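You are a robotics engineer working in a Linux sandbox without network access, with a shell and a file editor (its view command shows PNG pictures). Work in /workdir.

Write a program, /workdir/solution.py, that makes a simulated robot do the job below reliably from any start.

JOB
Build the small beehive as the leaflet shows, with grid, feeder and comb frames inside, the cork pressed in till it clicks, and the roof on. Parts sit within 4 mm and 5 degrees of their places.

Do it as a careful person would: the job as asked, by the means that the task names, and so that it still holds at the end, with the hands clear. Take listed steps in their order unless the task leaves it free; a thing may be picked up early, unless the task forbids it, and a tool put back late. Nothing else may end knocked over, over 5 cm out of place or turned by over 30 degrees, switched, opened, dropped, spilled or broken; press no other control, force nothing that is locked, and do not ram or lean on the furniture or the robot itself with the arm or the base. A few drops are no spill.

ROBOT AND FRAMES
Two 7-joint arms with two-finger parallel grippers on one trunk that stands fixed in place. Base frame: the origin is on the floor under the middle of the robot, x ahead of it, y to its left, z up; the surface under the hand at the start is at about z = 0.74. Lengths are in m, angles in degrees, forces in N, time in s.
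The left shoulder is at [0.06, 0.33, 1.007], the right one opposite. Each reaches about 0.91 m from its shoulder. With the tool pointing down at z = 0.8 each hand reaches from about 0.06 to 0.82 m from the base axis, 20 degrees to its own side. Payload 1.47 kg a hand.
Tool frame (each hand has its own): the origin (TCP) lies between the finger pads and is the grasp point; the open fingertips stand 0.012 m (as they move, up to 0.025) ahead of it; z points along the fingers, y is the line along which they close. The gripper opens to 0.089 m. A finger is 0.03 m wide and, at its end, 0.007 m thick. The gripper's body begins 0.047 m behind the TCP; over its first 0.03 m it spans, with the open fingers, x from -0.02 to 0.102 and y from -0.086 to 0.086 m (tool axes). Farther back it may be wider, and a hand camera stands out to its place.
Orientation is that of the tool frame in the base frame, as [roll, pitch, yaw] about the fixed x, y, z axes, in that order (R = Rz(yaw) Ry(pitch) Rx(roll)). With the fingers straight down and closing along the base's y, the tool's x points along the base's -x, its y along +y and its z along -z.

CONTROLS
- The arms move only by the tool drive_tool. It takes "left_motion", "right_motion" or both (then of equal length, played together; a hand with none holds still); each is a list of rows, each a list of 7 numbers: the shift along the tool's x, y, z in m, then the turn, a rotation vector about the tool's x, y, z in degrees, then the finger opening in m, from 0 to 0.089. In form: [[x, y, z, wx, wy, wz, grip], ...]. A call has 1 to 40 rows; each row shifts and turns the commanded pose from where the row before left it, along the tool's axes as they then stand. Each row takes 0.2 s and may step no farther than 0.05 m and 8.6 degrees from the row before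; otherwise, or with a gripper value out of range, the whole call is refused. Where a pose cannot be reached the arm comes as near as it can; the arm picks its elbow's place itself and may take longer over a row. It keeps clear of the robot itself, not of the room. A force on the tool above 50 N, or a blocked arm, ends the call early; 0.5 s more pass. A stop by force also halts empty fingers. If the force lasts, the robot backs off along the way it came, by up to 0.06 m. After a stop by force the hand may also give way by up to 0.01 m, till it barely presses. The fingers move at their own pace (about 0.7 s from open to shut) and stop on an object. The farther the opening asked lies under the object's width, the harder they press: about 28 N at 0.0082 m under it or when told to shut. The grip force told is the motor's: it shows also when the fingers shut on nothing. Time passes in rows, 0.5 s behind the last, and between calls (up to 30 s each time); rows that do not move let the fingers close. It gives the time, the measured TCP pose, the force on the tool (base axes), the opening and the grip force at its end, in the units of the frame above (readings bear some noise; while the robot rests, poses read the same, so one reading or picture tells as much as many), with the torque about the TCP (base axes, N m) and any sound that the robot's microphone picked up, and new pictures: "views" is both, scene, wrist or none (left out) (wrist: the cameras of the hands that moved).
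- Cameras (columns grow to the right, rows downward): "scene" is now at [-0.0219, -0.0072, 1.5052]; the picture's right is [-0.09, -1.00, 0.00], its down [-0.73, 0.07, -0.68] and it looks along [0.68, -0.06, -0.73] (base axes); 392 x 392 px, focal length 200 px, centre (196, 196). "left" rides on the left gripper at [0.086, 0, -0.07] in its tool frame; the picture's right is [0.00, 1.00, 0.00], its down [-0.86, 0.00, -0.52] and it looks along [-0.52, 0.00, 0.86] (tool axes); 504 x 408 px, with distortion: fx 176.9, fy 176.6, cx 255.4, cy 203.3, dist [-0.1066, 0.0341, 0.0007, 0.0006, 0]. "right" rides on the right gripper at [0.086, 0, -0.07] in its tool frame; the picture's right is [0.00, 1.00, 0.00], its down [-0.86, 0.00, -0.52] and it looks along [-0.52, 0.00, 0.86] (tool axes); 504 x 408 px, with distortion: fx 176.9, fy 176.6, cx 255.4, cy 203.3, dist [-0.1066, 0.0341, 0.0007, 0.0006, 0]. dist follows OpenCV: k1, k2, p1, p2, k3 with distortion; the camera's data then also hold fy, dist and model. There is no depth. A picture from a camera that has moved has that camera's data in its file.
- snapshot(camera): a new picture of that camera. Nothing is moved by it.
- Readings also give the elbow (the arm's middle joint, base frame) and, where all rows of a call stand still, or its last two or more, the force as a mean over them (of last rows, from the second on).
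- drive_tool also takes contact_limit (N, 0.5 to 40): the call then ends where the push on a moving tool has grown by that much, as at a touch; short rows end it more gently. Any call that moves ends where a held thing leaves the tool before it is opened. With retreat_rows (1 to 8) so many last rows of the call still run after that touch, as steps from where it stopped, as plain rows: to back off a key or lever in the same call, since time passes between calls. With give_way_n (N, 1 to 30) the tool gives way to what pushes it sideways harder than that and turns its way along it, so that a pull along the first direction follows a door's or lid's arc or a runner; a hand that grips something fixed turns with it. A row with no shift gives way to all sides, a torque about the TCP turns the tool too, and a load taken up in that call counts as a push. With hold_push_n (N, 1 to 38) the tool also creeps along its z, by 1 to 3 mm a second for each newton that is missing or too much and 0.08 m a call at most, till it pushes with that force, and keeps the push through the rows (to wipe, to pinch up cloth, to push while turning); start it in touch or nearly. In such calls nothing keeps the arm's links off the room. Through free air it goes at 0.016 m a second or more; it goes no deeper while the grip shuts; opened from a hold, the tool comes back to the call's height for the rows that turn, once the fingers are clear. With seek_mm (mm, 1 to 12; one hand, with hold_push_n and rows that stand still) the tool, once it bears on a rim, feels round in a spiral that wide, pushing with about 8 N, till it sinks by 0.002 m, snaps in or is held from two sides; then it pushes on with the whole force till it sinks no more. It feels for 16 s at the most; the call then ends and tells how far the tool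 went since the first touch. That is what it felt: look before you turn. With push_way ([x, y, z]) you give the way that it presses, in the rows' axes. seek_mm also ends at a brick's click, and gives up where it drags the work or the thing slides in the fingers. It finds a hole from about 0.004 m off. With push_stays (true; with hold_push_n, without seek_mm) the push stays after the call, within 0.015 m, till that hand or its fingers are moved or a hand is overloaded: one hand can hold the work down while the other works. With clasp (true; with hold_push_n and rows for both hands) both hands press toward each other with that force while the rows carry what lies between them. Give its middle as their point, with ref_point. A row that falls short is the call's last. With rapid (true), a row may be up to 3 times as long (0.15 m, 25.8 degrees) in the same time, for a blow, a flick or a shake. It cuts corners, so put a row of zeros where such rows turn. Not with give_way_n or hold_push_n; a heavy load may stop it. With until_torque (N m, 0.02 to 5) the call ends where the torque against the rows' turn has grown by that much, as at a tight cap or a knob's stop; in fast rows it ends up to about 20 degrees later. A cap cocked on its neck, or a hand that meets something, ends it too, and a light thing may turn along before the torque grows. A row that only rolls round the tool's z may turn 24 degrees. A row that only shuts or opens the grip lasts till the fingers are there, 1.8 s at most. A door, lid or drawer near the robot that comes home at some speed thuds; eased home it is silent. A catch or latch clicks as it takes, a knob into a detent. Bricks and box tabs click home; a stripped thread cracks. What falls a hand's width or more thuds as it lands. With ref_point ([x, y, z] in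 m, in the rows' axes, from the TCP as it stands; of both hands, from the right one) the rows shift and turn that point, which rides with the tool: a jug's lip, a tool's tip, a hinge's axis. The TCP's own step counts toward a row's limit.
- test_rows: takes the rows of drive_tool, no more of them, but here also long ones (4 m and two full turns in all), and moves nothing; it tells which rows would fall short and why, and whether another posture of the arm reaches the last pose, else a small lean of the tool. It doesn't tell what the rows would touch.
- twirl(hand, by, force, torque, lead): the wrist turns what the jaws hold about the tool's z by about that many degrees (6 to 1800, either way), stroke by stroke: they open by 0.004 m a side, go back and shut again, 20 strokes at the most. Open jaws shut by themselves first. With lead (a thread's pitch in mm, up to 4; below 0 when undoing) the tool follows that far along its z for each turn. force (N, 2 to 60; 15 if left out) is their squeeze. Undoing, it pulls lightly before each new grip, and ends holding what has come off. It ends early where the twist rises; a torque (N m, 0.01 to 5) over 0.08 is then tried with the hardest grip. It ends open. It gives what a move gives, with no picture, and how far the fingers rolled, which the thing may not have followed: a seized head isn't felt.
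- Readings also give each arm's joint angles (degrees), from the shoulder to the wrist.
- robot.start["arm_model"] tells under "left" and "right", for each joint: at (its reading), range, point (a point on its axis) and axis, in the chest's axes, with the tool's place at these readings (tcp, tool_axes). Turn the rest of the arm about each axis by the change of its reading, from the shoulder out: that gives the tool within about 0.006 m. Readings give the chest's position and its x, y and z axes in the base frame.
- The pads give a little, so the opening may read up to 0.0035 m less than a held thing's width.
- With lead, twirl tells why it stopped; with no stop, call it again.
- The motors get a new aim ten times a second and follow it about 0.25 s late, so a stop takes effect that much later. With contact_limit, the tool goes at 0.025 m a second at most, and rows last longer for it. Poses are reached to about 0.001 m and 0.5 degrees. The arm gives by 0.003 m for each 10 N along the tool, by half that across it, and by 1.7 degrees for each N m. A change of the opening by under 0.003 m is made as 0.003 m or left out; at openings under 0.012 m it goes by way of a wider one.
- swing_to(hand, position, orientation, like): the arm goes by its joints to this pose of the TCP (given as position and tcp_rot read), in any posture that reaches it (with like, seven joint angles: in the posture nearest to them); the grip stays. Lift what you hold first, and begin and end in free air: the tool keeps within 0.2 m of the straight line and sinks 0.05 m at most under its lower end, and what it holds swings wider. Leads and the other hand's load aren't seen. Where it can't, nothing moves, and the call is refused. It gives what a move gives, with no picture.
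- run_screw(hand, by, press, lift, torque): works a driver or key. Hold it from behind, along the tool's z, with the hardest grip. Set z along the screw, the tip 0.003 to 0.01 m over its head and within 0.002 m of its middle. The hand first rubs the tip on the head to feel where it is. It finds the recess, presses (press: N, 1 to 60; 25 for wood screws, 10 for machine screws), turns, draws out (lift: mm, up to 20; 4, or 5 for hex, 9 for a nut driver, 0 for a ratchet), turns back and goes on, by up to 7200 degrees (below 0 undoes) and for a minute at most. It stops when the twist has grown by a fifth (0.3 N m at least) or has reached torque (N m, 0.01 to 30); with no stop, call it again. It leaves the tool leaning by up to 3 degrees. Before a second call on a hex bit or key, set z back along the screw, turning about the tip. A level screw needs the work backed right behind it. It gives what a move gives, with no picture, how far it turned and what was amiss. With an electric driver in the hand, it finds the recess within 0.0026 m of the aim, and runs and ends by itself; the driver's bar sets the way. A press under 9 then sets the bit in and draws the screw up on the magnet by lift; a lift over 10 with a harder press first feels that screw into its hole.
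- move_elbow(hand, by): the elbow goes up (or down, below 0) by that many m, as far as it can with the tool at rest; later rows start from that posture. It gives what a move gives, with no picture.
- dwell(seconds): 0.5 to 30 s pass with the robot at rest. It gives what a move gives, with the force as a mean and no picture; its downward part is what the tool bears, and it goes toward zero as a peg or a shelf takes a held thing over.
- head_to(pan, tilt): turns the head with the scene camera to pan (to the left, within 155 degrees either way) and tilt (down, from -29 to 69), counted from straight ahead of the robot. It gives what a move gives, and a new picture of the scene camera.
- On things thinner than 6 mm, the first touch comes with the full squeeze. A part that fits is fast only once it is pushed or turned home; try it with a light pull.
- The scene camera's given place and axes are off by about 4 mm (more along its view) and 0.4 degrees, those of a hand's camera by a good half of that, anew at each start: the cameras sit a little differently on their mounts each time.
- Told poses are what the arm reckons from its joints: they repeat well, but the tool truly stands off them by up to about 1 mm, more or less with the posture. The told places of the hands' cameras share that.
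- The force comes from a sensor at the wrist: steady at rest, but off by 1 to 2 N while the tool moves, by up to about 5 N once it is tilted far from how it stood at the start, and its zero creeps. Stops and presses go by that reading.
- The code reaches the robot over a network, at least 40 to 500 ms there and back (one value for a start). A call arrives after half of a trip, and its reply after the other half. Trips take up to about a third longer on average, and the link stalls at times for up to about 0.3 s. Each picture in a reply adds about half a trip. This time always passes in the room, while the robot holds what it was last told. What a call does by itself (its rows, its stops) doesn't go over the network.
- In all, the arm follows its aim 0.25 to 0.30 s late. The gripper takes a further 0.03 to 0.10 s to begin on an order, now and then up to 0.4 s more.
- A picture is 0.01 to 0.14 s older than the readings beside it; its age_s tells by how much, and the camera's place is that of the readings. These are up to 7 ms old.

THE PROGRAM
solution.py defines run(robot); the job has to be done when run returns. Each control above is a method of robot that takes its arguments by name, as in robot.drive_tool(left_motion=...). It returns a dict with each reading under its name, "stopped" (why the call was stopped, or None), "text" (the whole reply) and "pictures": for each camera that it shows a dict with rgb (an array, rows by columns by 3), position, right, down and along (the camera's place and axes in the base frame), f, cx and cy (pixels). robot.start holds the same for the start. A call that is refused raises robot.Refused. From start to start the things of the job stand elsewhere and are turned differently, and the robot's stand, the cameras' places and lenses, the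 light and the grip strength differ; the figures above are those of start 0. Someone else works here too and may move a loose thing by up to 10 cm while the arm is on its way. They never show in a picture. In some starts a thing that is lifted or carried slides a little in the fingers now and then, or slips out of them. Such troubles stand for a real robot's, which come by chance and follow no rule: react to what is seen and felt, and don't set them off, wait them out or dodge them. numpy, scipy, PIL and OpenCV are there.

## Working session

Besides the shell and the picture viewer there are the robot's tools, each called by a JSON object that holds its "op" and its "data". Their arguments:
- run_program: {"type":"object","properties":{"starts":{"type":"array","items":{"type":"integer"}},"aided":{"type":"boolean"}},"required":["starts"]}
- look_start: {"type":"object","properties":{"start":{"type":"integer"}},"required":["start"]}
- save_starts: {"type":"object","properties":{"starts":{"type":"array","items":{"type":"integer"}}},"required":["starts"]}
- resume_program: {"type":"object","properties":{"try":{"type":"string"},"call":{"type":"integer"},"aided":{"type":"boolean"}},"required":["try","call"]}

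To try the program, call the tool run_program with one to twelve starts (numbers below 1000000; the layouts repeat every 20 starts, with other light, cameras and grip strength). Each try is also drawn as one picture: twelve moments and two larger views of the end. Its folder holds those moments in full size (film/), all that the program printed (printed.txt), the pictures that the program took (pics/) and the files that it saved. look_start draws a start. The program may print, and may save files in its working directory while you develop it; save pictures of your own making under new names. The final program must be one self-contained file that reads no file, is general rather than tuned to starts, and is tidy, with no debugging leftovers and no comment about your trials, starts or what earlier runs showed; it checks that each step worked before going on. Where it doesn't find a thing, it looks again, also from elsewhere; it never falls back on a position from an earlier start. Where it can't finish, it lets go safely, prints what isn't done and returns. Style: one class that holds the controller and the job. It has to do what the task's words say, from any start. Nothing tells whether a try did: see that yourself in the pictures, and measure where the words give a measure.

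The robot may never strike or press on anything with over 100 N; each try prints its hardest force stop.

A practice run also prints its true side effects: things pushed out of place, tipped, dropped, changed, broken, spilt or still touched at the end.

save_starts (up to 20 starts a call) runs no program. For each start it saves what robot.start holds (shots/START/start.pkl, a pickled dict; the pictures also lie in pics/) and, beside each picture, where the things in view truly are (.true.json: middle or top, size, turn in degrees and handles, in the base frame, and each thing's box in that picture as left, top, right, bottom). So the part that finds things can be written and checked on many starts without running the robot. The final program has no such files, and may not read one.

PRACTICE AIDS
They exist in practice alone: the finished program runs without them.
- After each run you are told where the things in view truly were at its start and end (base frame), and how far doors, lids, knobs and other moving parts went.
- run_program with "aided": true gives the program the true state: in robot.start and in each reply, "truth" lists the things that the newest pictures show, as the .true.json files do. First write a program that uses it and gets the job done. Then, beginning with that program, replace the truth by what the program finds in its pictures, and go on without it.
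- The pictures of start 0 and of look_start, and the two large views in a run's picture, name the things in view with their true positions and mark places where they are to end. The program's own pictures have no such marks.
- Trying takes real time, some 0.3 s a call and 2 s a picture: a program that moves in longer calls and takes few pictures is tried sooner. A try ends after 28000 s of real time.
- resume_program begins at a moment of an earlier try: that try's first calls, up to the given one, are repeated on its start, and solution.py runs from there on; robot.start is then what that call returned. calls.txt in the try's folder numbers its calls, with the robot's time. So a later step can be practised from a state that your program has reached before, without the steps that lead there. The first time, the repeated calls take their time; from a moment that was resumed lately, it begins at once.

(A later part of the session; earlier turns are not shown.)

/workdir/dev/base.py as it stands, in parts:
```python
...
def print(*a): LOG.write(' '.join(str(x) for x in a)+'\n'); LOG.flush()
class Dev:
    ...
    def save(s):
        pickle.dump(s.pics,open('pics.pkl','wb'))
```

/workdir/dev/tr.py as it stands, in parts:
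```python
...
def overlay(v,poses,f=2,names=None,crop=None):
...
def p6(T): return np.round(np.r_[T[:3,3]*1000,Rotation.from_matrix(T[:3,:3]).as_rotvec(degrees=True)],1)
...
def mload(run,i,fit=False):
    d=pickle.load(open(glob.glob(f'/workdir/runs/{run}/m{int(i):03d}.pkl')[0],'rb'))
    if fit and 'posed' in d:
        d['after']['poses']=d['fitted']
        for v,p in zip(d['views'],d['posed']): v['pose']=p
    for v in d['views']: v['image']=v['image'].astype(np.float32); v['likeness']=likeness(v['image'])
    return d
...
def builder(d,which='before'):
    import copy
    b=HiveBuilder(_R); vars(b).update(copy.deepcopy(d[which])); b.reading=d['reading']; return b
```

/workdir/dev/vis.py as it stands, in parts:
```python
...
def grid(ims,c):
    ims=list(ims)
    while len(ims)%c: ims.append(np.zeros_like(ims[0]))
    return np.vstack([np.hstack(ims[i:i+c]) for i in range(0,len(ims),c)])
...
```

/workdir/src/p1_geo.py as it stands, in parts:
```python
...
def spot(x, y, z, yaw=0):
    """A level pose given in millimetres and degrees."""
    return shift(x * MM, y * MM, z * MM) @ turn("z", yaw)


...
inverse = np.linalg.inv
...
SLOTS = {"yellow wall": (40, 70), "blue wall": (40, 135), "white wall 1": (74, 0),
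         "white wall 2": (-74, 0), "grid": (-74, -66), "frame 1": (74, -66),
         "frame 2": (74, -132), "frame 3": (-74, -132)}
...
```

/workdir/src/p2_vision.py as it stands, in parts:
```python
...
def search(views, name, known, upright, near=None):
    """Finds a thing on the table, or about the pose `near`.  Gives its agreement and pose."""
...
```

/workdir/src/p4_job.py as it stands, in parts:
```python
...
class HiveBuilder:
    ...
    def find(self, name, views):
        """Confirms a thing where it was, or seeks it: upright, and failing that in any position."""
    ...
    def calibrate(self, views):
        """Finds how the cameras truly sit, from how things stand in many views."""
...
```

```bash
cd /workdir && cat src/p4_job.py
```

```text
# ------------------------------------------------------------------------------------------ job

# Places (x, y, yaw) from which the left hand looks over the table; the right one mirrors them.
LOOKOUTS = (((0.42, 0.40, -45), (0.60, 0.36, -135), (0.58, 0.05, 135), (0.42, 0.02, 20),
             (0.42, 0.02, -70)),
            ((0.34, 0.10, 60), (0.52, 0.22, 90), (0.66, 0.22, 180), (0.52, 0.52, -90),
             (0.52, 0.52, 0)))
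# The parts, already built in, that guide a part to its place.
GUIDES = {"grid": ["yellow wall", "blue wall"], "frame": ["yellow wall", "blue wall"],
          "gate": ["yellow wall"], "cork": ["cover"]}
# Shifts (mm, along and across the part) for one try after another at going in.
FEELERS = ((0, 0), (0, 0), (0, 0.9), (0, -0.9), (1.2, 0), (-1.2, 0), (1, 1.5), (-1, -1.5),
           (-1, 1.5), (1, -1.5))
# Levels of agreement between a thing's model and the pictures.
LIKELY, SURE, CERTAIN = 0.3, 0.45, 0.65


class Setback(Exception):
    """A step has not worked; the part is looked for anew and the step is done again."""


class Blocked(Setback):
    """An arm has not got to where it was sent."""


class HiveBuilder:
    def __init__(self, robot):
        self.robot = robot
        self.reading = robot.start
        self.opening = dict.fromkeys(HANDS, WIDE_OPEN)
        self.mounts = {camera: np.eye(4) for camera in (*HANDS, "scene")}
        self.poses = {}
        self.held = {}
        self.built = []
        self.drawn = set()
        self.sounds = ""

    # ---- moving

    def tool(self, hand):
        return (shift(*self.reading[f"{hand}_position"])
                @ turn("xyz", self.reading[f"{hand}_tcp_rot"]))

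    def width(self, hand):
        return self.reading[f"{hand}_grip_width"]

    def call(self, control, **arguments):
        try:
            reply = getattr(self.robot, control)(**arguments)
        except self.robot.Refused as refusal:
            raise Blocked(f"{control} was refused: {refusal}") from refusal
        self.reading = {**self.reading, **reply}
        self.sounds += str(reply.get("heard", ""))
        for hand, (name, in_hand, width) in list(self.held.items()):
            self.locate(name, self.tool(hand) @ in_hand)
            if self.width(hand) < width / 2:
                del self.held[hand]
                raise Setback(f"the {name} has left the fingers")

    def rows(self, hand, poses):
        steps = [inverse(first) @ second for first, second in zip([self.tool(hand), *poses], poses)]
        return [np.r_[step[:3, 3], Rotation.from_matrix(step[:3, :3]).as_rotvec(degrees=True),
                      self.opening[hand]].round(6).tolist() for step in steps]

    def drive(self, hand, poses, step=0.045, **options):
        """Takes the tool through the poses; tells whether it got to the last one."""
        way = [pose for start, end in zip([self.tool(hand), *poses], poses)
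               for pose in between(start, end, step)]
        for first in range(0, len(way), 40):
            leg = way[first:first + 40]
            self.call("drive_tool", **{f"{hand}_motion": self.rows(hand, leg)}, **options)
            if self.reading["stopped"] or distance(self.tool(hand), leg[-1]) > 0.006:
                return False
        return True

    def move(self, hand, *poses, step=0.02, **options):
        if not self.drive(hand, poses, step, **options):
            raise Blocked(f"the {hand} hand was held up")

    def set_fingers(self, hand, opening):
        self.opening[hand] = float(np.clip(opening, 0, WIDE_OPEN))
        self.drive(hand, [self.tool(hand)])

    def rise(self, hand):
        """Up to cruising height, where an empty hand opens to clear its camera's view."""
        if self.tool(hand)[2, 3] < CRUISE - 0.02:
            self.move(hand, *climb(hand, self.tool(hand))[1:], step=0.045)
        if hand not in self.held and self.opening[hand] < WIDE_OPEN:
            self.set_fingers(hand, WIDE_OPEN)

    def swing(self, hand, goal):
        angles = Rotation.from_matrix(goal[:3, :3]).as_euler("xyz", degrees=True)
        self.call("swing_to", hand=hand, position=goal[:3, 3].tolist(), orientation=angles.tolist(),
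                  like=np.clip(posture(hand, goal)["joints"], -174, 174).tolist())
        if distance(self.tool(hand), goal) > 0.01:
            raise Blocked(f"the {hand} arm was held up")

    def travel(self, hand, goal):
        """Up, across at cruising height (if need be by way of the side), and down."""
        way = climb(hand, goal)[::-1]
        self.rise(hand)
        try:
            self.swing(hand, way[0])
        except Blocked:
            self.withdraw(hand)
            self.swing(hand, parking(hand, posture(hand, way[0])["joints"][6]))
            self.swing(hand, way[0])
        if distance(way[0], goal) > MM:
            self.move(hand, *way[1:], step=0.045)

    def withdraw(self, hand):
        goal = parking(hand, self.reading[f"{hand}_joint angles"][6])
        self.rise(hand)
        if distance(self.tool(hand), goal) > 0.02:
            self.swing(hand, goal)

    def park(self, hand):
        """Takes a hand out to its side; if the other arm is in its way, that one goes first."""
        try:
            self.withdraw(hand)
        except Blocked:
            with contextlib.suppress(Blocked):
                self.withdraw(OTHER[hand])
            self.drive(hand, [self.tool(hand) @ shift(z=-0.03)], 0.01)
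            self.withdraw(hand)

    def clear_hands(self):
        for hand in HANDS:
            if hand not in self.held and not self.opening[hand]:
                self.set_fingers(hand, self.width(hand) + 0.008)
        for hand in sorted(HANDS, key=lambda side: (side in self.held, -self.tool(side)[2, 3])):
            self.park(hand)

    # ---- looking

    def look(self, *cameras):
        views = []
        for camera in cameras:
            self.call("snapshot", camera=camera)
            hands = [(self.tool(hand), hand_boxes(self.width(hand))[:-2 if hand == camera else None])
                     for hand in HANDS]
            views.append(make_view(camera, self.reading["pictures"][camera], hands))
            views[-1]["pose"] = views[-1]["pose"] @ self.mounts[camera]
        return views

    def look_round(self, lookouts):
        self.clear_hands()
        self.call("head_to", pan=0, tilt=52)
        views = self.look("scene")
        for hand in HANDS:
            for x, y, yaw in () if hand in self.held else lookouts:
                with contextlib.suppress(Blocked):
                    self.swing(hand, pointing_down(x, y * SIDE[hand], 1.0, yaw * SIDE[hand]))
                    views += self.look(hand)
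            self.park(hand)
        return views

    def watch(self, hand, name, way):
        """Brings a free hand's camera to bear on the part in the other hand, leaving that hand
        its way.  Gives the camera that watches."""
        other = OTHER[hand]
        for goal in viewpoints(hand, name, self.poses, self.tool(other), self.width(other))[:20:5]:
            with contextlib.suppress(Blocked):
                self.travel(hand, goal)
                self.call("test_rows", **{f"{other}_motion": self.rows(other, way)})
                if "other arm" not in self.reading["text"]:
                    return hand
        self.park(hand)
        return "scene"

    def riders(self, name):
        """The parts that stand in the hive or in the rack."""
        if name == "rack" and name in self.poses:
            return [part for part, slot in SLOTS.items() if part in self.poses
                    and distance(self.poses[part], self.poses[name] @ spot(*slot, 15)) < 0.012]
        return self.built if name == "hive" else []

    def locate(self, name, pose):
        """Notes a thing's new pose; what stands in it has moved along."""
        self.poses.update({rider: pose @ inverse(self.poses[name]) @ self.poses[rider]
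                           for rider in self.riders(name)})
        self.poses[name] = pose

    def freedom(self, name):
        """The things that move as one with this one, and how far off they may be."""
        pose = self.poses[name]
        for hand, (part, _, width) in self.held.items():
            if part == name:
                twist = 2 * (name in ("cover", "gate"))
                return [name], pads(self.tool(hand), width), spread((1.5, 0, 5), (twist / 4, 4, twist))
        if pose[2, 2] > 0.99999:
            return [name, *self.riders(name)], pose, spread((4, 4, 0), (0, 0, 2.5))
        return [name], shift(*middle(name, pose)), spread(4, 5)

    def measure(self, levels, views, **loose):
        """Refines the poses of things, and tells whether the views bear each out to its level."""
        groups = [loose.get(name) or self.freedom(name) for name in levels]
        slack = [([number], None, spread(1.5, 0.2) if number else spread(0.6, 0.15))
                 for number in range(len(views))]
        play = [([name], self.poses[name], spread((0.7, 0.3, 0), (0.1, 0, 0.1)))
                for name in ("yellow wall", "blue wall", "cover") if name in groups[0][0][1:]]
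        poses = self.poses
        for group in groups:
            views, poses, _ = fit_edges(views, poses, [group, *slack * (group is groups[0])],
                                        (2 * WIDE_SPAN, WIDE_SPAN, 2))
        views, poses, _ = fit_edges(views, poses, groups + slack + play, (3, 2, 1.5))
        if any((agreement(views, name, poses) or 0) < level for name, level in levels.items()):
            return False
        self.poses = poses
        for hand, (name, _, width) in self.held.items():
            self.held[hand] = name, inverse(self.tool(hand)) @ poses[name], width
        return True

    def find(self, name, views):
        """Confirms a thing where it was, or seeks it: upright, and failing that in any position."""
        former, riders = self.poses.get(name), self.riders(name)
        if former is not None and self.measure({name: CERTAIN}, views):
            return True
        known = {other: pose for other, pose in self.poses.items() if other not in riders}
        best = (0.0 if former is None else agreement(views, name, self.poses) or 0.0), former
        for upright in (False,) if name == "gate" or name in SLOTS else (True, False):
            if best[0] < CERTAIN and (upright or name in PLACES):
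                best = max(best, search(views, name, known, upright), key=lambda found: found[0])
        if best[0] > SURE:
            self.locate(name, best[1])
        return best[0] > SURE

    def calibrate(self, views):
        """Finds how the cameras truly sit, from how things stand in many views."""
        loose = [([number for number, view in enumerate(views) if view["camera"] == camera], None,
                  spread(3, 0.4)) for camera in self.mounts]
        loose += [([number], None, spread(0.3, 0.03)) for number in range(len(views))]
        loose += [self.freedom(name) for name in self.poses if name not in ("leaflet", "gate")]
        views[:], self.poses, moves = fit_edges(views, self.poses, loose, (8, 6, 4, 3, 2, 2))
        self.mounts = {camera: mount @ move for (camera, mount), move in zip(self.mounts.items(), moves)}

    def survey(self):
        """Finds all things from scratch, calibrating the cameras on the way."""
        for lookouts in LOOKOUTS:
            views, self.poses = self.look_round(lookouts), {}
            if self.find("hive", views):
                self.calibrate(views)
            if self.find("panels", views):
                rack = self.poses["rack"] = self.poses.pop("panels")
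                self.poses.update({name: rack @ spot(x, y, 15) for name, (x, y) in SLOTS.items()})
            for name in ("leaflet", "roof", "cover", "feeder", "cork", "gate"):
                self.find(name, views)
            self.calibrate(views)
            if all(name in self.poses for name in ("hive", "rack", "leaflet")):
                return
        raise Setback("the hive floor, the rack or the leaflet is not to be seen")

    def look_again(self, wanted):
        """Brings all poses up to date, till the hive and the wanted part have been seen."""
        held = [name for name, _, _ in self.held.values()]
        for lookouts in LOOKOUTS:
            views = self.look_round(lookouts)
            names = [name for name in ("hive", "rack", "leaflet", *PLACES)
                     if name not in (*self.built, *held)]
            missing = [name for name in sorted(names, key=wanted.__eq__)
                       if not self.find(name, views)]
            if "hive" not in missing and wanted not in missing:
                return
        raise Setback(f"the hive or the {wanted} is not to be seen")

    # ---- handling

    def take(self, name, grip):
        """Closes a hand on a part, which stands free or is held by the other hand."""
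        hand, planned = grip.hand, self.poses[name]
        cameras = [*self.held, hand]

        def aim(back):
            return self.poses[name] @ grip.pose @ turn("x", grip.lean) @ shift(z=-back)

        def check(views):
            if not self.measure({name: SURE}, views):
                raise Setback(f"the {name} is not where it was")
            if not self.held and (distance(planned @ grip.pose, aim(0)) > 0.012
                                  or angle_between(planned, self.poses[name]) > 12):
                raise Setback(f"the {name} has moved")

        self.travel(hand, aim(0.11) if self.held else within_reach(hand, shift(z=0.07) @ aim(0.05)))
        check(self.look(*cameras))
        self.set_fingers(hand, grip.width + 0.01)
        self.move(hand, within_reach(hand, aim(0.05)), step=0.01)
        check(self.look(*cameras))
        self.move(hand, aim(0), contact_limit=6)
        self.set_fingers(hand, 0)
        if not -0.004 < self.width(hand) - grip.width < 0.002:
            raise Setback(f"the fingers have missed the {name}")
        self.held[hand] = name, inverse(grip.pose), self.width(hand)

    def let_go(self, hand, back):
        """Opens the fingers a little and draws them off along `back`."""
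        self.held.pop(hand, None)
        self.set_fingers(hand, self.width(hand) + 0.008)
        self.move(hand, shift(*back) @ self.tool(hand), step=0.008)

    def draw_nearer(self, name):
        """Slides the hive floor or the rack a little toward the robot by one of its posts."""
        grip = post_grip(name, self.poses)
        if grip is None:
            raise Setback(f"the {name} is out of reach")
        self.park(OTHER[grip.hand])
        self.take(name, grip)
        self.move(grip.hand, DRAW @ self.tool(grip.hand), step=0.003)
        self.drawn.add(name)
        self.let_go(grip.hand, 0.05 * UP)

    def pick_up(self, name, grip):
        self.park(OTHER[grip.hand])
        self.take(name, grip)
        self.move(grip.hand, shift(z=0.015) @ self.tool(grip.hand), contact_limit=15)
        self.rise(grip.hand)

    def hand_over(self, name, giver, taker):
        self.travel(giver.hand, meeting(giver, taker) @ giver.pose)
        self.take(name, taker)
        self.let_go(giver.hand, -0.11 * self.tool(giver.hand)[:3, 2])
        self.park(giver.hand)

    def seat(self, name, place):
        """Where a part has to go, given how the parts that guide it truly stand."""
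        hive = self.poses["hive"]
        points = [apply(inverse(hive) @ self.poses[guide], np.array([place[0, 3], 0, 0.04]))
                  - apply(PLACES[guide], np.array([place[0, 3], 0, 0.04]))
                  for guide in GUIDES.get(kind(name), [])] or [np.zeros(3)]
        skew = np.degrees((points[0][0] - points[-1][0]) / 0.124)
        return hive @ shift(*np.mean(points, axis=0)[:2]) @ place @ turn("z", skew)

    def sight(self, name, cameras, level):
        """Measures the hive and the held part."""
        if not self.measure({"hive": SURE, name: level}, self.look(*cameras)):
            raise Setback(f"the {name} or the hive is not where it should be")

    def lower(self, hand, name, seat):
        """Lets a part down till it touches, slowly at each opening."""
        height = (self.poses[name][2, 3] - seat[2, 3]) / MM
        way = []
        while height > -3:
            height -= np.clip(min(abs(height - mark) for mark in [0, *ENTRIES[kind(name)]]) - 2, 1, 5)
            way.append(above(name, seat, height * MM) @ inverse(self.held[hand][1]))
        self.drive(hand, way, contact_limit=6 if "wall" in name else 4)

    def carry(self, hand, pose):
        """Brings the held part to a pose nearby, unless it touches something first."""
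        self.drive(hand, [pose @ inverse(self.held[hand][1])], 0.005, contact_limit=5)

    def in_place(self, name, place, slack=1.0):
        off = inverse(self.seat(name, place)) @ self.poses[name]
        return (length(middle(name, off)[:2] - model(name)["middle"][:2]) < 3 * MM * slack
                and off[2, 3] < (8 if name == "cork" else 2.5) * MM * slack
                and angle_between(np.eye(4), off) < (8 if name == "cork" else 2.5) * slack)

    def clicked(self):
        return "snap" in self.sounds or "click" in self.sounds

    def press_cork(self, hand):
        """Presses on the cork with the shut fingers till it clicks."""
        yaws = np.arange(0, 360, 15)
        tools = np.array([pointing_down(*apply(self.poses["cork"], 0.024 * UP), yaw) for yaw in yaws]
                         ) @ shift(z=-fingertip(0))
        tool = tools[np.argmin(strain(hand, tools)
                               + [angle_between(self.tool(hand), tool) / 90 for tool in tools])]
        self.move(hand, shift(z=0.03) @ tool)
        self.set_fingers(hand, 0)
        self.move(hand, shift(z=0.004) @ tool)
        self.drive(hand, [shift(z=-0.022) @ tool], 0.7 * MM, contact_limit=40)
        self.move(hand, shift(z=0.04) @ tool)
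        if not self.clicked():
            raise Setback("the cork has not clicked")

    def put_in(self, name, hand, place):
        def ends():
            seat = self.seat(name, place)
            return np.array([seat, hover(name, seat)]) @ inverse(self.held[hand][1])

        self.travel(hand, within_reach(hand, shift(z=0.02) @ ends()[1]))
        cameras = [hand, self.watch(OTHER[hand], name, climb(hand, ends()[0]))]
        self.sight(name, cameras, SURE)
        self.sounds = ""
        height = entry = ENTRIES[kind(name)][0] * MM
        for along, across in FEELERS:
            if strain(hand, ends(), margin=2 * MM).max() == np.inf:
                raise Setback(f"the {name} has shifted too far in the fingers")
            seat = self.seat(name, place) @ spot(along, across, 0)
            self.carry(hand, above(name, seat, height + 7 * MM))
            self.carry(hand, above(name, seat, height + 4 * MM))
            self.lower(hand, name, seat)
            if name == "cork":
                self.drive(hand, [self.tool(hand)] * 10, hold_push_n=37, seek_mm=3,
                           push_way=(-self.tool(hand)[2, :3]).tolist())
                if self.clicked():
                    break
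            felt_home = self.in_place(name, place)
            self.sight(name, cameras, LIKELY)
            if self.in_place(name, place, slack=2 if felt_home else 1):
                break
            foot = model(name)["corners"] * [1, 1, 0]
            height = min(apply(inverse(seat) @ self.poses[name], foot)[:, 2].max(), entry)
            self.move(hand, shift(z=0.005) @ self.tool(hand))
        else:
            raise Setback(f"the {name} does not go in")
        self.let_go(hand, 0.05 * UP)
        if name == "cork" and not self.clicked():
            self.press_cork(hand)
        seat = self.poses[name] = self.seat(name, place)
        seen = self.measure({"hive": SURE, name: LIKELY}, self.look(*cameras),
                            **{name: ([name], seat, spread(1, (0.2, 0.7, 0.5)))})
        self.park(OTHER[hand])
        if not seen or not self.in_place(name, place, slack=1.5):
            raise Setback(f"the {name} has not stayed in its place")

    def set_down(self, hand):
        """Puts the held part down on the freest piece of table nearby."""
        name, tool = self.held[hand][0], self.tool(hand)
        drop = apply(self.poses[name], model(name)["corners"])[:, 2].min() - TABLE - 0.015
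        tools = np.array([shift(x - tool[0, 3], y - tool[1, 3], -drop) @ tool
                          for x in np.arange(0.34, 0.7, 0.04) for y in np.arange(-0.56, 0.57, 0.04)])
        bodies = opaque({other: pose for other, pose in self.poses.items() if other != name})
        room = np.minimum(clearance(tools, hand_boxes(WIDE_OPEN), bodies),
                          clearance(tools @ self.held[hand][1], model(name)["boxes"], bodies))
        self.travel(hand, tools[np.argmin(strain(hand, tools) - np.minimum(room, 0.08) * 50
                                          + length(tools[:, :2, 3] - tool[:2, 3]))])
        self.carry(hand, shift(z=-0.03) @ self.poses[name])
        self.let_go(hand, 0.05 * UP)

    # ---- the job

    def choose(self, step):
        """The loose part that is easiest to bring to the place of this step, the grip to pick it
        up with, and which of hive floor and rack have to be drawn nearer first."""
        names = [name for name in self.poses if kind(name) == kind(step) and name not in self.built]
        least, best = np.inf, None
        for bases in ((), ("hive",), ("rack",), ("rack", "hive")):
            if least < 6 * len(bases) or self.drawn.intersection(bases):
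                continue
            moved = {name: DRAW @ self.poses[name] for base in bases
                     for name in (base, *self.riders(base))}
            for name in names:
                plan = plan_move(name, {**self.poses, **moved}, PLACES[step])
                if plan.cost + 6 * len(bases) < least:
                    least, best = plan.cost + 6 * len(bases), (name, plan.grips[0], bases)
        if best is None:
            raise Setback(f"there is no way to fetch the {step}")
        return best

    def deliver(self, name, place):
        """Hands the held part over as often as it takes, and puts it in."""
        for _ in range(4):
            (hand, (_, in_hand, width)), = self.held.items()
            plan = plan_move(name, self.poses, place, Grip(hand, inverse(in_hand), width, 0))
            if len(plan.grips) == 1:
                return self.put_in(name, hand, plan.place)
            if plan.grips:
                self.hand_over(name, *plan.grips)
        self.set_down(*self.held)
        raise Setback(f"there is no way to bring the {name} to its place")

    def install(self, step):
        name, place = step, PLACES[step]
        for _ in range(6):
            try:
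                while not self.held:
                    name, grip, bases = self.choose(step)
                    for base in bases:
                        self.draw_nearer(base)
                    self.look_again(name) if bases else self.pick_up(name, grip)
                self.deliver(name, place)
            except Setback as trouble:
                print(f"Setback: {trouble}.")
                self.look_again(name)
                if self.held or (name == "cork" and not self.clicked()) or not any(
                        self.in_place(name, place @ turn("z", twin), slack=1.3)
                        for twin in TWINS.get(kind(name), [0])):
                    continue
            self.built.append(name)
            return
        raise Setback(f"the {step} could not be built in")

    def run(self):
        try:
            self.survey()
            for step in list(PLACES)[len(self.built):]:
                self.install(step)
            print("The hive is built.")
        except Setback as trouble:
            print(f"Stopped: {trouble}. Not done: {', '.join(list(PLACES)[len(self.built):])}.")
        for hand in list(self.held):
            with contextlib.suppress(Setback):
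                self.set_down(hand)
        with contextlib.suppress(Setback):
            self.clear_hands()


def run(robot):
    HiveBuilder(robot).run()
```

```bash
cd /workdir/dev && cat hook.py build.sh sm.sh lg.sh ed.py tr.py mv.py big.py zm.py t4.py
```

```text
# ===== dev logging =====
import pickle, time, traceback, os
np.set_printoptions(suppress=True,linewidth=200)
_LOG=open('log.txt','w'); _N=[0]; _T=[0.0]; _B=[None]; _M=[0]
def log(*a): _LOG.write(f'[{_N[0]} {_T[0]:.0f}s] '+' '.join(str(x) for x in a)+'\n'); _LOG.flush()
def p6(T): return '('+' '.join(f'{v:.1f}' for v in np.r_[T[:3,3]*1000,Rotation.from_matrix(T[:3,:3]).as_rotvec(degrees=True)])+')'
def _wrap(name,after=None,before=None):
    if not hasattr(HiveBuilder,name): return
    f=getattr(HiveBuilder,name)
    def g(self,*a,**k):
        _B[0]=self
        c=before(self,*a,**k) if before else None
        r=f(self,*a,**k)
        if after: after(self,r,c,*a,**k)
        return r
    setattr(HiveBuilder,name,g)
class _Robot:
    def __init__(s,r): s._r=r; s.start=r.start; s.Refused=r.Refused
    def __getattr__(s,n):
        def f(**k):
            _N[0]+=1
            try: r=getattr(s._r,n)(**k)
            except s.Refused as e: log('REFUSED',n,e); raise
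            _T[0]=r.get('time_s',_T[0]); _X['last']=n
            if n=='test_rows': log('   test',r['text'][:200].replace('\n',' / ')); return r
            h=k.get('hand') or ('left' if 'left_motion' in k else 'right' if 'right_motion' in k else None)
            odd=[l for l in r['text'].split('\n') if l and not l.startswith(('left_','right_','chest','head pan','time_s','stops so far','left joints allow','right joints allow'))]
            if h: log('   .',n[:5],h[0],len(k.get(h+'_motion',[])),{a:b for a,b in k.items() if np.isscalar(b) and a!='hand'} or '',r[h+'_position'],'F',r[h+'_force'],'M',r[h+'_moment'],'w',r[h+'_grip_width'])
            if r['stopped'] or (odd and n not in('snapshot','head_to')): log('   . !' if len(odd)==1 and 'as much as was asked' in odd[0] else '  !',' / '.join(odd).replace('; the commanded pose now lies on the row\'s line, as far along as the tool got','')[:500],[x for x in r if x not in s.start and not x.startswith(('left','right','stop'))])
            if n=='snapshot': _X.setdefault('truth',[]).append(r.get('truth') or [])
            return r
        return f
_X={}
def _pack(views): return [{**{k:v for k,v in w.items() if k not in('likeness','image')},'image':np.clip(w['image']+.5,0,255).astype(np.uint8)} for w in views]
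def _state(s): return {k:__import__('copy').deepcopy(v) for k,v in vars(s).items() if k not in('robot','reading')}
_ag=agreement; _S={}
def agreement(views,name,poses):
    r=_ag(views,name,poses); _S[name]=r; _S['views']=[v['pose'] for v in views]; _S['poses']=poses; return r
def _m_after(s,r,c,names,views,*a,**k):
    names=list(names)[::-1]
    if len(views)>3: return
    _M[0]+=1
    pickle.dump({'views':_pack(views),'posed':_S['views'],'fitted':_S['poses'],'before':c,'after':_state(s),'names':names,'reading':{k:v for k,v in s.reading.items() if k!='pictures'},'args':(a,k)},open(f'm{_M[0]:03d}.pkl','wb'))
    log(f' m{_M[0]}',''.join(v['camera'][0] for v in views),*[f'| {n} {_S.get(n) or 0:.2f} {p6(inverse(c["poses"][n])@_S["poses"][n])}' for n in names],'' if r else 'FAIL')
_wrap('measure',_m_after,lambda s,*a,**k:_state(s))
def _f_after(s,r,c,name,views,*a,**k):
    if _X.get('fv') is not views:
        _X['fv']=views; _M[0]+=1; pickle.dump({'views':_pack(views),'before':c,'after':_state(s),'names':[name],'args':(a,k),'reading':{k:v for k,v in s.reading.items() if k!='pictures'}},open(f'm{_M[0]:03d}.pkl','wb'))
    log(f' find m{_M[0]}',name,r,p6(s.poses[name]@shift(*model(name)['middle'])) if r else '',f'{_ag(views,name,s.poses) or 0:.2f}' if r else '')
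_wrap('find',_f_after,lambda s,*a,**k:_state(s))
_wrap('calibrate',lambda s,r,c,v:log(' mounts',*[p6(m) for m in s.mounts.values()]))
_wrap('lower',lambda s,r,c,h,n,seat,*a,**k:log(' lower',n,'from',c,'to',p6(inverse(seat)@s.poses[n]),'F',s.reading[h+'_force']),lambda s,h,n,seat,*a,**k:p6(inverse(seat)@s.poses[n]))
_TN={'hive floor':'hive','yellow hive wall':'yellow wall','blue hive wall':'blue wall','white hive wall':'white wall','red queen grid':'grid','comb frame':'frame','green entrance gate':'gate','bee feeder':'feeder','inner cover':'cover','hive roof':'roof','cork':'cork'}
def _truth(s,n,place):
    th=sum(_X.get('truth',[])[-2:],[]); H=[t for t in th if t['name']=='hive floor']; P=[t for t in th if _TN.get(t['name'])==kind(n)]
    if not H or not P: return '-'
    h=s.poses['hive'].copy(); h[:3,3]=np.array(H[0]['centre'])-h[:3,:3]@model('hive')['middle']; h[2,3]=TABLE
    t=min(P,key=lambda t:length(np.array(t['centre'])-middle(n,s.poses[n])))
    return f"{((apply(inverse(h@place),np.array(t['centre']))-model(n)['middle'])*1000).round(1)} yaw {(t['yaw']-H[0]['yaw']+45)%90-45:.0f} tilt {t.get('tilt')}"
_wrap('in_place',lambda s,r,c,n,place,slack=1:log('INPLACE' if 1<slack<2 else ' seated' if _X.get('last')=='snapshot' else ' felt',n,r,p6(inverse(s.poses['hive']@place)@s.poses[n]),'truth',_truth(s,n,place)))
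_wrap('take',lambda s,r,c,n,g:log(' took',n,'w',s.width(g.hand),'force',s.reading[g.hand+'_grasp_force']))
def _step(s,step,*a):
    log('STEP',step,'cpu',round(time.process_time())); pickle.dump(_state(s),open(f'state{_N[0]}.pkl','wb'))
_wrap('install',None,_step)
_pm=plan_move
def plan_move(name,poses,place,*a,**k):
    p=_pm(name,poses,place,*a,**k)
    log(' plan',name,f'{p.cost:.1f}',*[f'{g.hand} w{g.width*1000:.0f} lean{g.lean} {p6(g.pose)}' for g in p.grips]); return p
_si=Setback.__init__
def _sinit(self,*a): _si(self,*a); log('SETBACK',*a)
Setback.__init__=_sinit
RESUME=None
def run(robot):
    b=HiveBuilder(_Robot(robot))
    if RESUME:
        vars(b).update(pickle.loads(RESUME)); HiveBuilder.survey=lambda s:None
    try: b.run()
    except Exception: log(traceback.format_exc()); print(traceback.format_exc()[-600:])
    log('END',b.built,'cpu',round(time.process_time()))
#!/bin/bash
# build.sh dev [statefile] | final
cd /workdir
python3 - "$@" <<'P'
import sys,glob
s='\n\n'.join(open(f).read() for f in sorted(glob.glob('src/p*.py')))
if sys.argv[1]=='dev':
    s+=open('dev/hook.py').read()
    if len(sys.argv)>2: s+='\nRESUME=%r\n'%open(sys.argv[2],'rb').read()
compile(s,'solution.py','exec')
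open('solution.py','w').write(s); print(len(s.split('\n')),'lines')
P
#!/bin/bash
# short summary of run logs
for d in "$@"; do echo "== $d"; grep -E 'SETBACK|END|Trace|Error|  ! |INPLACE.*False' $d/log.txt | grep -vE '\. !|heard: snap' | sed -E "s/END \[.*('[a-z 0-9]+')\]/END \1/; s/out of reach, approached as far as the arm can//; s/; the commanded pose.*//" | cut -c1-170 | head -${N:-12}; grep ' lower ' $d/log.txt | awk '{print $4($5=="wall"?$6:$5)}' | sed 's/from//' | uniq -c | awk '$1>1{printf "%s:%s ",$2,$1}'; echo; done
#!/bin/bash
# lg.sh run from to [width]
awk -F'[][ ]' -v a=$2 -v b=$3 '$2>=a && $2<=b' /workdir/runs/$1/log.txt | grep -v '\. !' | sed -E "s/'contact_limit': //; s/ M \[[^]]*\]//; s/ +/ /g; s/out of reach, approached as far as the arm can//" | cut -c1-${4:-150}
"""tiny edit helper: sub(file, old, new)"""
import re
def path(f): 
    import glob
    return glob.glob(f'/workdir/src/p{f}*.py')[0] if isinstance(f,int) else f
def sub(f,old,new):
    p=path(f); s=open(p).read()
    assert s.count(old)==1,(s.count(old),old)
    open(p,'w').write(s.replace(old,new))
def fun(f,name,new):
    """replace a function or method by name"""
    p=path(f); L=open(p).read().split('\n')
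    i=[k for k,l in enumerate(L) if re.match(rf'\s{{0,4}}def {name}\(',l)]; assert len(i)==1,(name,i); i=i[0]
    ind=len(L[i])-len(L[i].lstrip()); j=i+1
    while j<len(L) and (not L[j].strip() or len(L[j])-len(L[j].lstrip())>ind): j+=1
    if new:
        while not L[j-1].strip(): j-=1
    open(p,'w').write('\n'.join(L[:i]+(new.strip('\n').split('\n') if new else [])+L[j:]))
"""dev helpers: load the sources, truth poses"""
import sys,glob,json,pickle,time
sys.path.insert(0,'/workdir/dev')
import vis
for f in sorted(glob.glob('/workdir/src/p*.py')): exec(compile(open(f).read(),f,'exec'))
NAMES={'hive floor':'hive','yellow hive wall':'yellow wall','blue hive wall':'blue wall','white hive wall':'white wall','red queen grid':'grid','comb frame':'frame','green entrance gate':'gate','bee feeder':'feeder','inner cover':'cover','hive roof':'roof','cork':'cork','panel board':'rack','leaflet':'leaflet'}
def truth_poses(things):
    out={};seen=set();cnt={}
    for t in things:
        k=(t['name'],tuple(t['centre']))
        if k in seen or t['name'] not in NAMES: continue
        seen.add(k); n=NAMES[t['name']]
        if n in('white wall','frame'): cnt[n]=cnt.get(n,0)+1; n+=f' {cnt[n]}'
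        R=turn('z',t['yaw'])
        if n=='leaflet': R=R@shift(0,-0.018,0)@turn('x',-30)
        if n=='gate':
            if t['tilt'] in(90,83): continue
            R=R@turn('x',t['tilt'])
        out[n]=shift(*t['centre'])@R@shift(*-model(n)['middle'])
    return out
def shot(s):
    d=pickle.load(open(f'/workdir/shots/{s}/start.pkl','rb'))
    th=sum([json.load(open(f'/workdir/shots/{s}/pics/000_{c}.true.json'))['things'] for c in('scene','right','left')],[])
    tools={}
    for h in HANDS:
        T=shift(*d[h+'_position']); T[:3,:3]=Rotation.from_euler('xyz',d[h+'_tcp_rot'],degrees=True).as_matrix(); tools[h]=T
    V=[make_view(c,p,[(tools[h],hand_boxes(0.089)[:-2] if h==c else hand_boxes(0.089)) for h in HANDS]) for c,p in d['pictures'].items()]
    return V,truth_poses(th)
def overlay(v,poses,f=2,names=None,crop=None):
    im=vis.up(np.clip(v['image'],0,255).astype(np.uint8),f); pts=[]
    for n in names or poses:
        e=model(n)['edges'][visible_edges(v,n,poses)]; u=project(v,apply(poses[n],e[:,0])); pts+=list(u)
        for a in u:
            x,y=np.round((a+0.5)*f-0.5).astype(int); im[y:y+1+(f>2),x:x+1+(f>2)]=(255,0,255)
    if crop:
        c=((np.min(pts,0)+np.max(pts,0))/2*f).astype(int) if pts else np.array([250*f,200*f]); w,h=crop; x=np.clip(c[0]-w//2,0,im.shape[1]-w); y=np.clip(c[1]-h//2,0,im.shape[0]-h); im=im[y:y+h,x:x+w]
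    return im if v['camera']=='scene' else im[::-1,::-1]
def p6(T): return np.round(np.r_[T[:3,3]*1000,Rotation.from_matrix(T[:3,:3]).as_rotvec(degrees=True)],1)
np.set_printoptions(suppress=True,linewidth=170)
def pic_view(p):
    c=p['cam']; W=p.get('widths',{h:0.089 for h in HANDS})
    return make_view(c,p,[(p['tools'][h],hand_boxes(W[h])[:-2] if h==c else hand_boxes(W[h])) for h in HANDS])
def survey(run,n=9):
    P=vis.load(run)[:n]
    return [pic_view(p) for p in P],truth_poses(sum([p['truth'] or [] for p in P],[]))
def mload(run,i,fit=False):
    d=pickle.load(open(glob.glob(f'/workdir/runs/{run}/m{int(i):03d}.pkl')[0],'rb'))
    if fit and 'posed' in d:
        d['after']['poses']=d['fitted']
        for v,p in zip(d['views'],d['posed']): v['pose']=p
    for v in d['views']: v['image']=v['image'].astype(np.float32); v['likeness']=likeness(v['image'])
    return d
class _R: start={}; Refused=Exception
def builder(d,which='before'):
    import copy
    b=HiveBuilder(_R); vars(b).update(copy.deepcopy(d[which])); b.reading=d['reading']; return b
"""mv.py run i j ... : overlays of logged measurements -> view/a.png"""
from tr import *
import os
ims=[]; f=int(os.environ.get('F',2)); raw=os.environ.get('RAW')
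for i in sys.argv[2:]:
    d=mload(sys.argv[1],i,True); P=d['after']['poses']
    for v in d['views'][-int(os.environ.get('N',2)):]:
        if raw: im=v['image'].astype(np.uint8); im=im if v['camera']=='scene' else im[::-1,::-1]; ims.append(cv2.resize(im,(504,408))); continue
        im=overlay(v,P,f,[n for n in d['names'] if n in P])
        n=d['names'][0]; u=project(v,middle(n,P[n])[None])[0] if n in P else np.array([250,200])
        if v['camera']!='scene': u=np.array([504,408])-u
        w,h=700,560; x=int(np.clip(u[0]*f-w/2,0,im.shape[1]-w)); y=int(np.clip(u[1]*f-h/2,0,im.shape[0]-h)); ims.append(im[y:y+h,x:x+w])
vis.save('a',vis.grid(ims,min(len(ims),3 if raw else 2)))
"""big.py run i [view] : full overlays"""
from tr import *
d=mload(sys.argv[1],sys.argv[2],True); P=d['after']['poses']
V=d['views'] if len(sys.argv)<4 else [d['views'][int(a)] for a in sys.argv[3:]]
f=3 if len(V)==1 else 2
vis.save('a',vis.grid([cv2.resize(overlay(v,P,3,[n for n in d['names'] if n in P]),(504*f,408*f),interpolation=cv2.INTER_AREA) for v in V],min(2,len(V))))
"""zm.py run:i:view:name[:f] ... : zoomed overlays"""
from tr import *
ims=[]
for a in sys.argv[1:]:
    r,i,k,n,*f=a.split(':'); d=mload(r,i,True); P=d['after']['poses']
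    ims.append(overlay(d['views'][int(k)],P,int(f[0]) if f else 6,n.split(','),(900,640)))
vis.save('a',vis.grid(ims,min(2,len(ims))))
from tr import *
GATES={4:([799.7,185.1,755.2],[-85.2,-89.3,-115.4]),9:([691.8,347.4,754.2],[-79.3,-84.6,-109.1]),11:([729.6,61.5,752.7],[103.5,-12.2,-92.5]),19:([640.4,221.4,744.5],[66.5,-3,-9.7])}
def world(s):
    th=sum([json.load(open(f'/workdir/shots/{s}/pics/000_{c}.true.json'))['things'] for c in('scene','right','left')],[])
    T=truth_poses(th); T['rack']=T['grid']@inverse(spot(-74,-66,15)); T['rack'][2,3]=TABLE
    T.update({k:T['rack']@spot(*v,15) for k,v in SLOTS.items()})
    if 'leaflet' not in T: T['leaflet']=shift(*T['hive'][:3,3])@shift(0.2)@turn('z',-90)@shift(0,-.018-.076)@turn('x',-30)
    if s in GATES: T['gate']=nudge([*np.array(GATES[s][0])*MM,*np.radians(GATES[s][1])])@shift(*-model('gate')['middle'])
    return T
if __name__=='__main__':
  for s in map(int,sys.argv[1:]):
    T=world(s); t0=time.time(); line=f'{s}: '; left=list(PLACES)
    for slot,place in PLACES.items():
        c=[n for n in left if kind(n)==kind(slot) and n in T]
        if not c: continue
        pl={n:plan_move(n,T,place) for n in c}; n=min(pl,key=lambda n:pl[n].cost); p=pl[n]; left.remove(n)
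        line+=f'{n[:2]}{n[-1]} {p.cost:.1f} '+'>'.join(f'{g.hand[0]}{tilt(at@g.pose):.0f}'+(f'w{g.width*1000:.0f}' if n=='gate' else '')+('L' if g.lean else '') for g,at in zip(p.grips,(T[n],T['hive']@p.place)))+'|'
        T[n]=T['hive']@p.place
    print(line,round(time.time()-t0),flush=True)
```

```bash
cd /workdir/dev && export OMP_NUM_THREADS=1 OPENBLAS_NUM_THREADS=1 && cat ../runs/014_start2/log.txt | grep -v '   \.' | head -40; cat > q1.py <<'E'
from tr import *
d=mload('014_start2',1)
V=d['views']
ims=[cv2.resize((v['image'].astype(np.uint8) if v['camera']=='scene' else v['image'].astype(np.uint8)[::-1,::-1]),(504,408)) for v in V]
vis.save('a',vis.grid(ims,4))
E
python3 q1.py
```

```text
[30 67s]  find m1 hive True (716.4 -78.7 809.0 -0.0 -0.0 -93.1) 0.59
[30 67s]  mounts (0.5 3.0 -0.6 0.3 0.5 -0.6) (-2.1 0.2 4.9 0.2 -0.2 -0.4) (0.0 0.1 0.3 -0.1 -0.0 0.1)
[30 67s]  find m1 panels True (693.6 227.9 821.0 -0.0 -0.0 -93.3) 0.67
[30 67s]  find m1 leaflet False  
[30 67s]  find m1 roof True (701.0 -408.5 774.5 -0.0 -0.0 -101.7) 0.80
[30 67s]  find m1 cover True (508.8 -421.4 752.0 -0.0 -0.0 -91.5) 0.86
[30 67s]  find m1 feeder True (528.3 -118.2 781.9 0.0 0.0 -39.8) 0.80
[30 67s]  find m1 cork True (469.3 -263.5 752.0 0.0 0.0 10.2) 0.83
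[30 67s]  find m1 gate True (468.0 220.7 745.4 65.8 -2.6 -2.1) 0.89
[30 67s]  mounts (0.4 2.0 0.2 0.1 0.5 -0.5) (-2.3 0.2 4.8 0.3 -0.2 -0.5) (-0.4 -0.4 0.5 -0.1 -0.0 0.4)
[56 142s]  find m2 hive True (714.9 -77.0 809.0 -0.0 -0.0 -93.4) 0.81
[56 142s]  mounts (0.0 1.8 1.3 0.2 0.5 -0.5) (-1.9 0.3 5.2 0.2 -0.2 -0.5) (-0.4 -0.4 0.8 -0.1 -0.0 0.4)
[56 142s]  find m2 panels True (692.8 227.6 821.0 -0.0 -0.0 -93.8) 0.67
[56 142s]  find m2 leaflet False  
[56 142s]  find m2 roof True (700.8 -408.3 774.5 -0.0 -0.0 -101.7) 0.82
[56 142s]  find m2 cover True (508.6 -421.5 752.0 -0.0 -0.0 -91.3) 0.90
[56 142s]  find m2 feeder True (528.0 -117.9 781.9 0.0 0.0 139.9) 0.78
[56 142s]  find m2 cork True (468.1 -263.9 755.0 37.8 93.1 134.8) 0.59
[56 142s]  find m2 gate True (468.3 219.8 745.9 65.1 -1.0 -5.1) 0.89
[56 142s]  mounts (0.4 1.7 0.4 0.1 0.5 -0.4) (-1.6 0.4 5.2 0.2 -0.3 -0.4) (-0.9 -0.7 0.6 -0.1 0.0 0.5)
[56 142s] SETBACK the hive floor, the rack or the leaflet is not to be seen
[56 142s] END [] cpu 67
```

View /workdir/view/a.png

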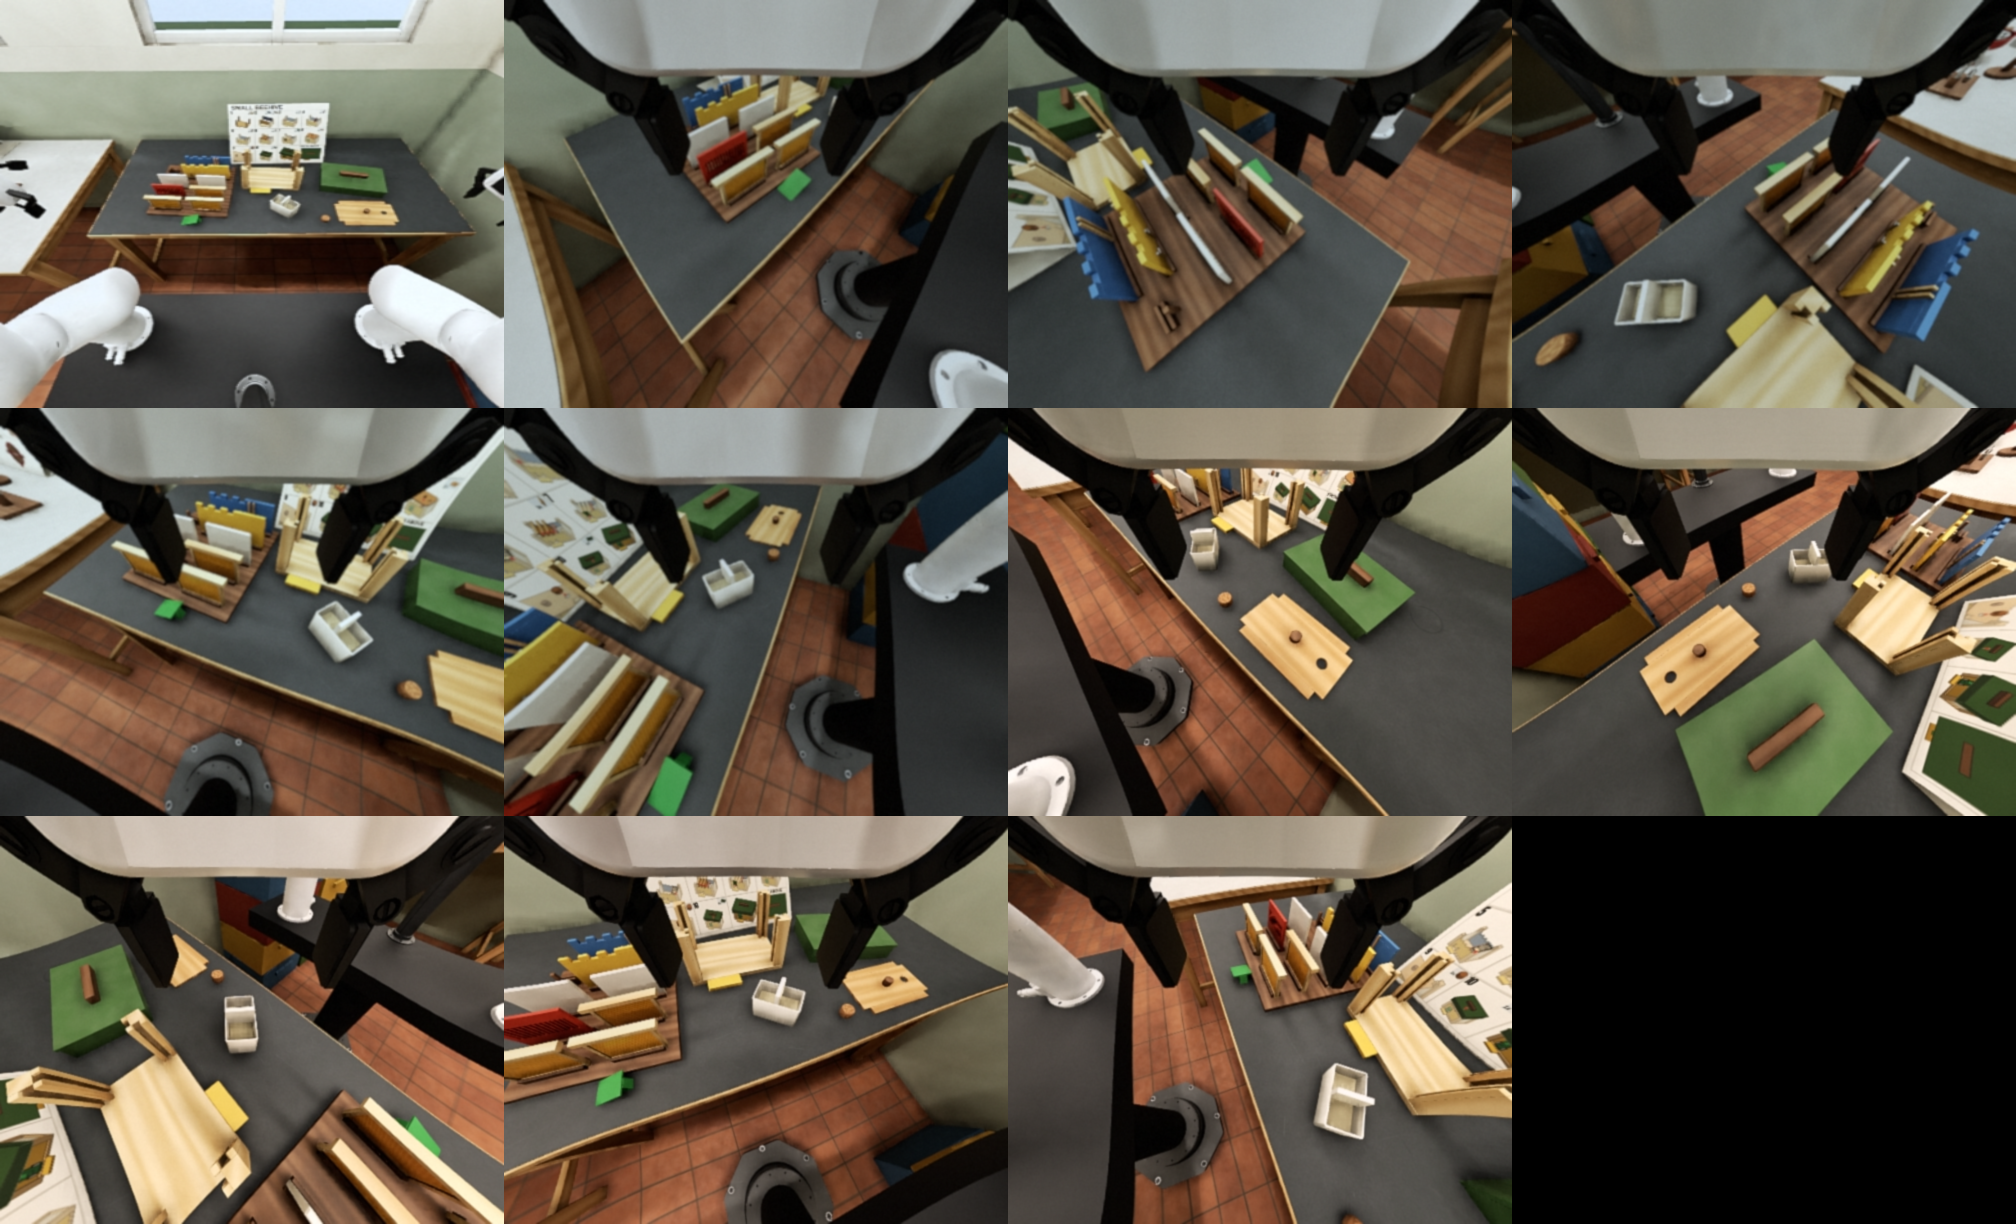

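```bash
cd /workdir/dev && export OMP_NUM_THREADS=1 OPENBLAS_NUM_THREADS=1 && cat > q2.py <<'E'
from tr import *
import tr
for run in sys.argv[1:]:
    d=mload(run,1); V=d['views']; b=builder(d)
    b.find('hive',V); b.calibrate(V); b.find('panels',V)
    rack = b.poses["rack"] = b.poses.pop("panels")
    b.poses.update({name: rack @ spot(x, y, 15) for name, (x, y) in SLOTS.items()})
    ag=tr.agreement
    def a2(v,n,p):
        r=ag(v,n,p); print('  ',n,r,p6(p[n])); return r
    tr.agreement=a2
    s,p=search(V,'leaflet',b.poses,True); print(run,s,p6(p), p6(inverse(b.poses['hive'])@p))
    tr.agreement=ag
    P={**b.poses,'leaflet':p}
    vis.save('a',vis.grid([cv2.resize(overlay(V[i],P,2,['leaflet']),(1008,816)) for i in (0,4,5,10)],2))
E
python3 q2.py 014_start2
```

```text
   leaflet 0.34615384615384615 [863.9 -23.2 740.  -22.   26.  -97.1]
   leaflet 0.3076923076923077 [1003.1  -85.5  740.   -24.7   21.3  -79.6]
   leaflet 0.3854166666666667 [864.8 -21.2 740.  -22.1  25.9 -96.5]
   leaflet 0.20537582488330922 [ 519.8 -129.8  740.   -28.1   13.   -48.5]
   leaflet 0.18907563025210083 [1002.7  622.4  740.   -28.5   11.6  -43.4]
   leaflet 0.14285714285714285 [1130.5  487.7  740.   -26.9   16.4  -61.1]
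014_start2 0.3854166666666667 [864.8 -21.2 740.  -22.1  25.9 -96.5] [-64.9 131.    0.  -30.    1.5  -5.4]
```

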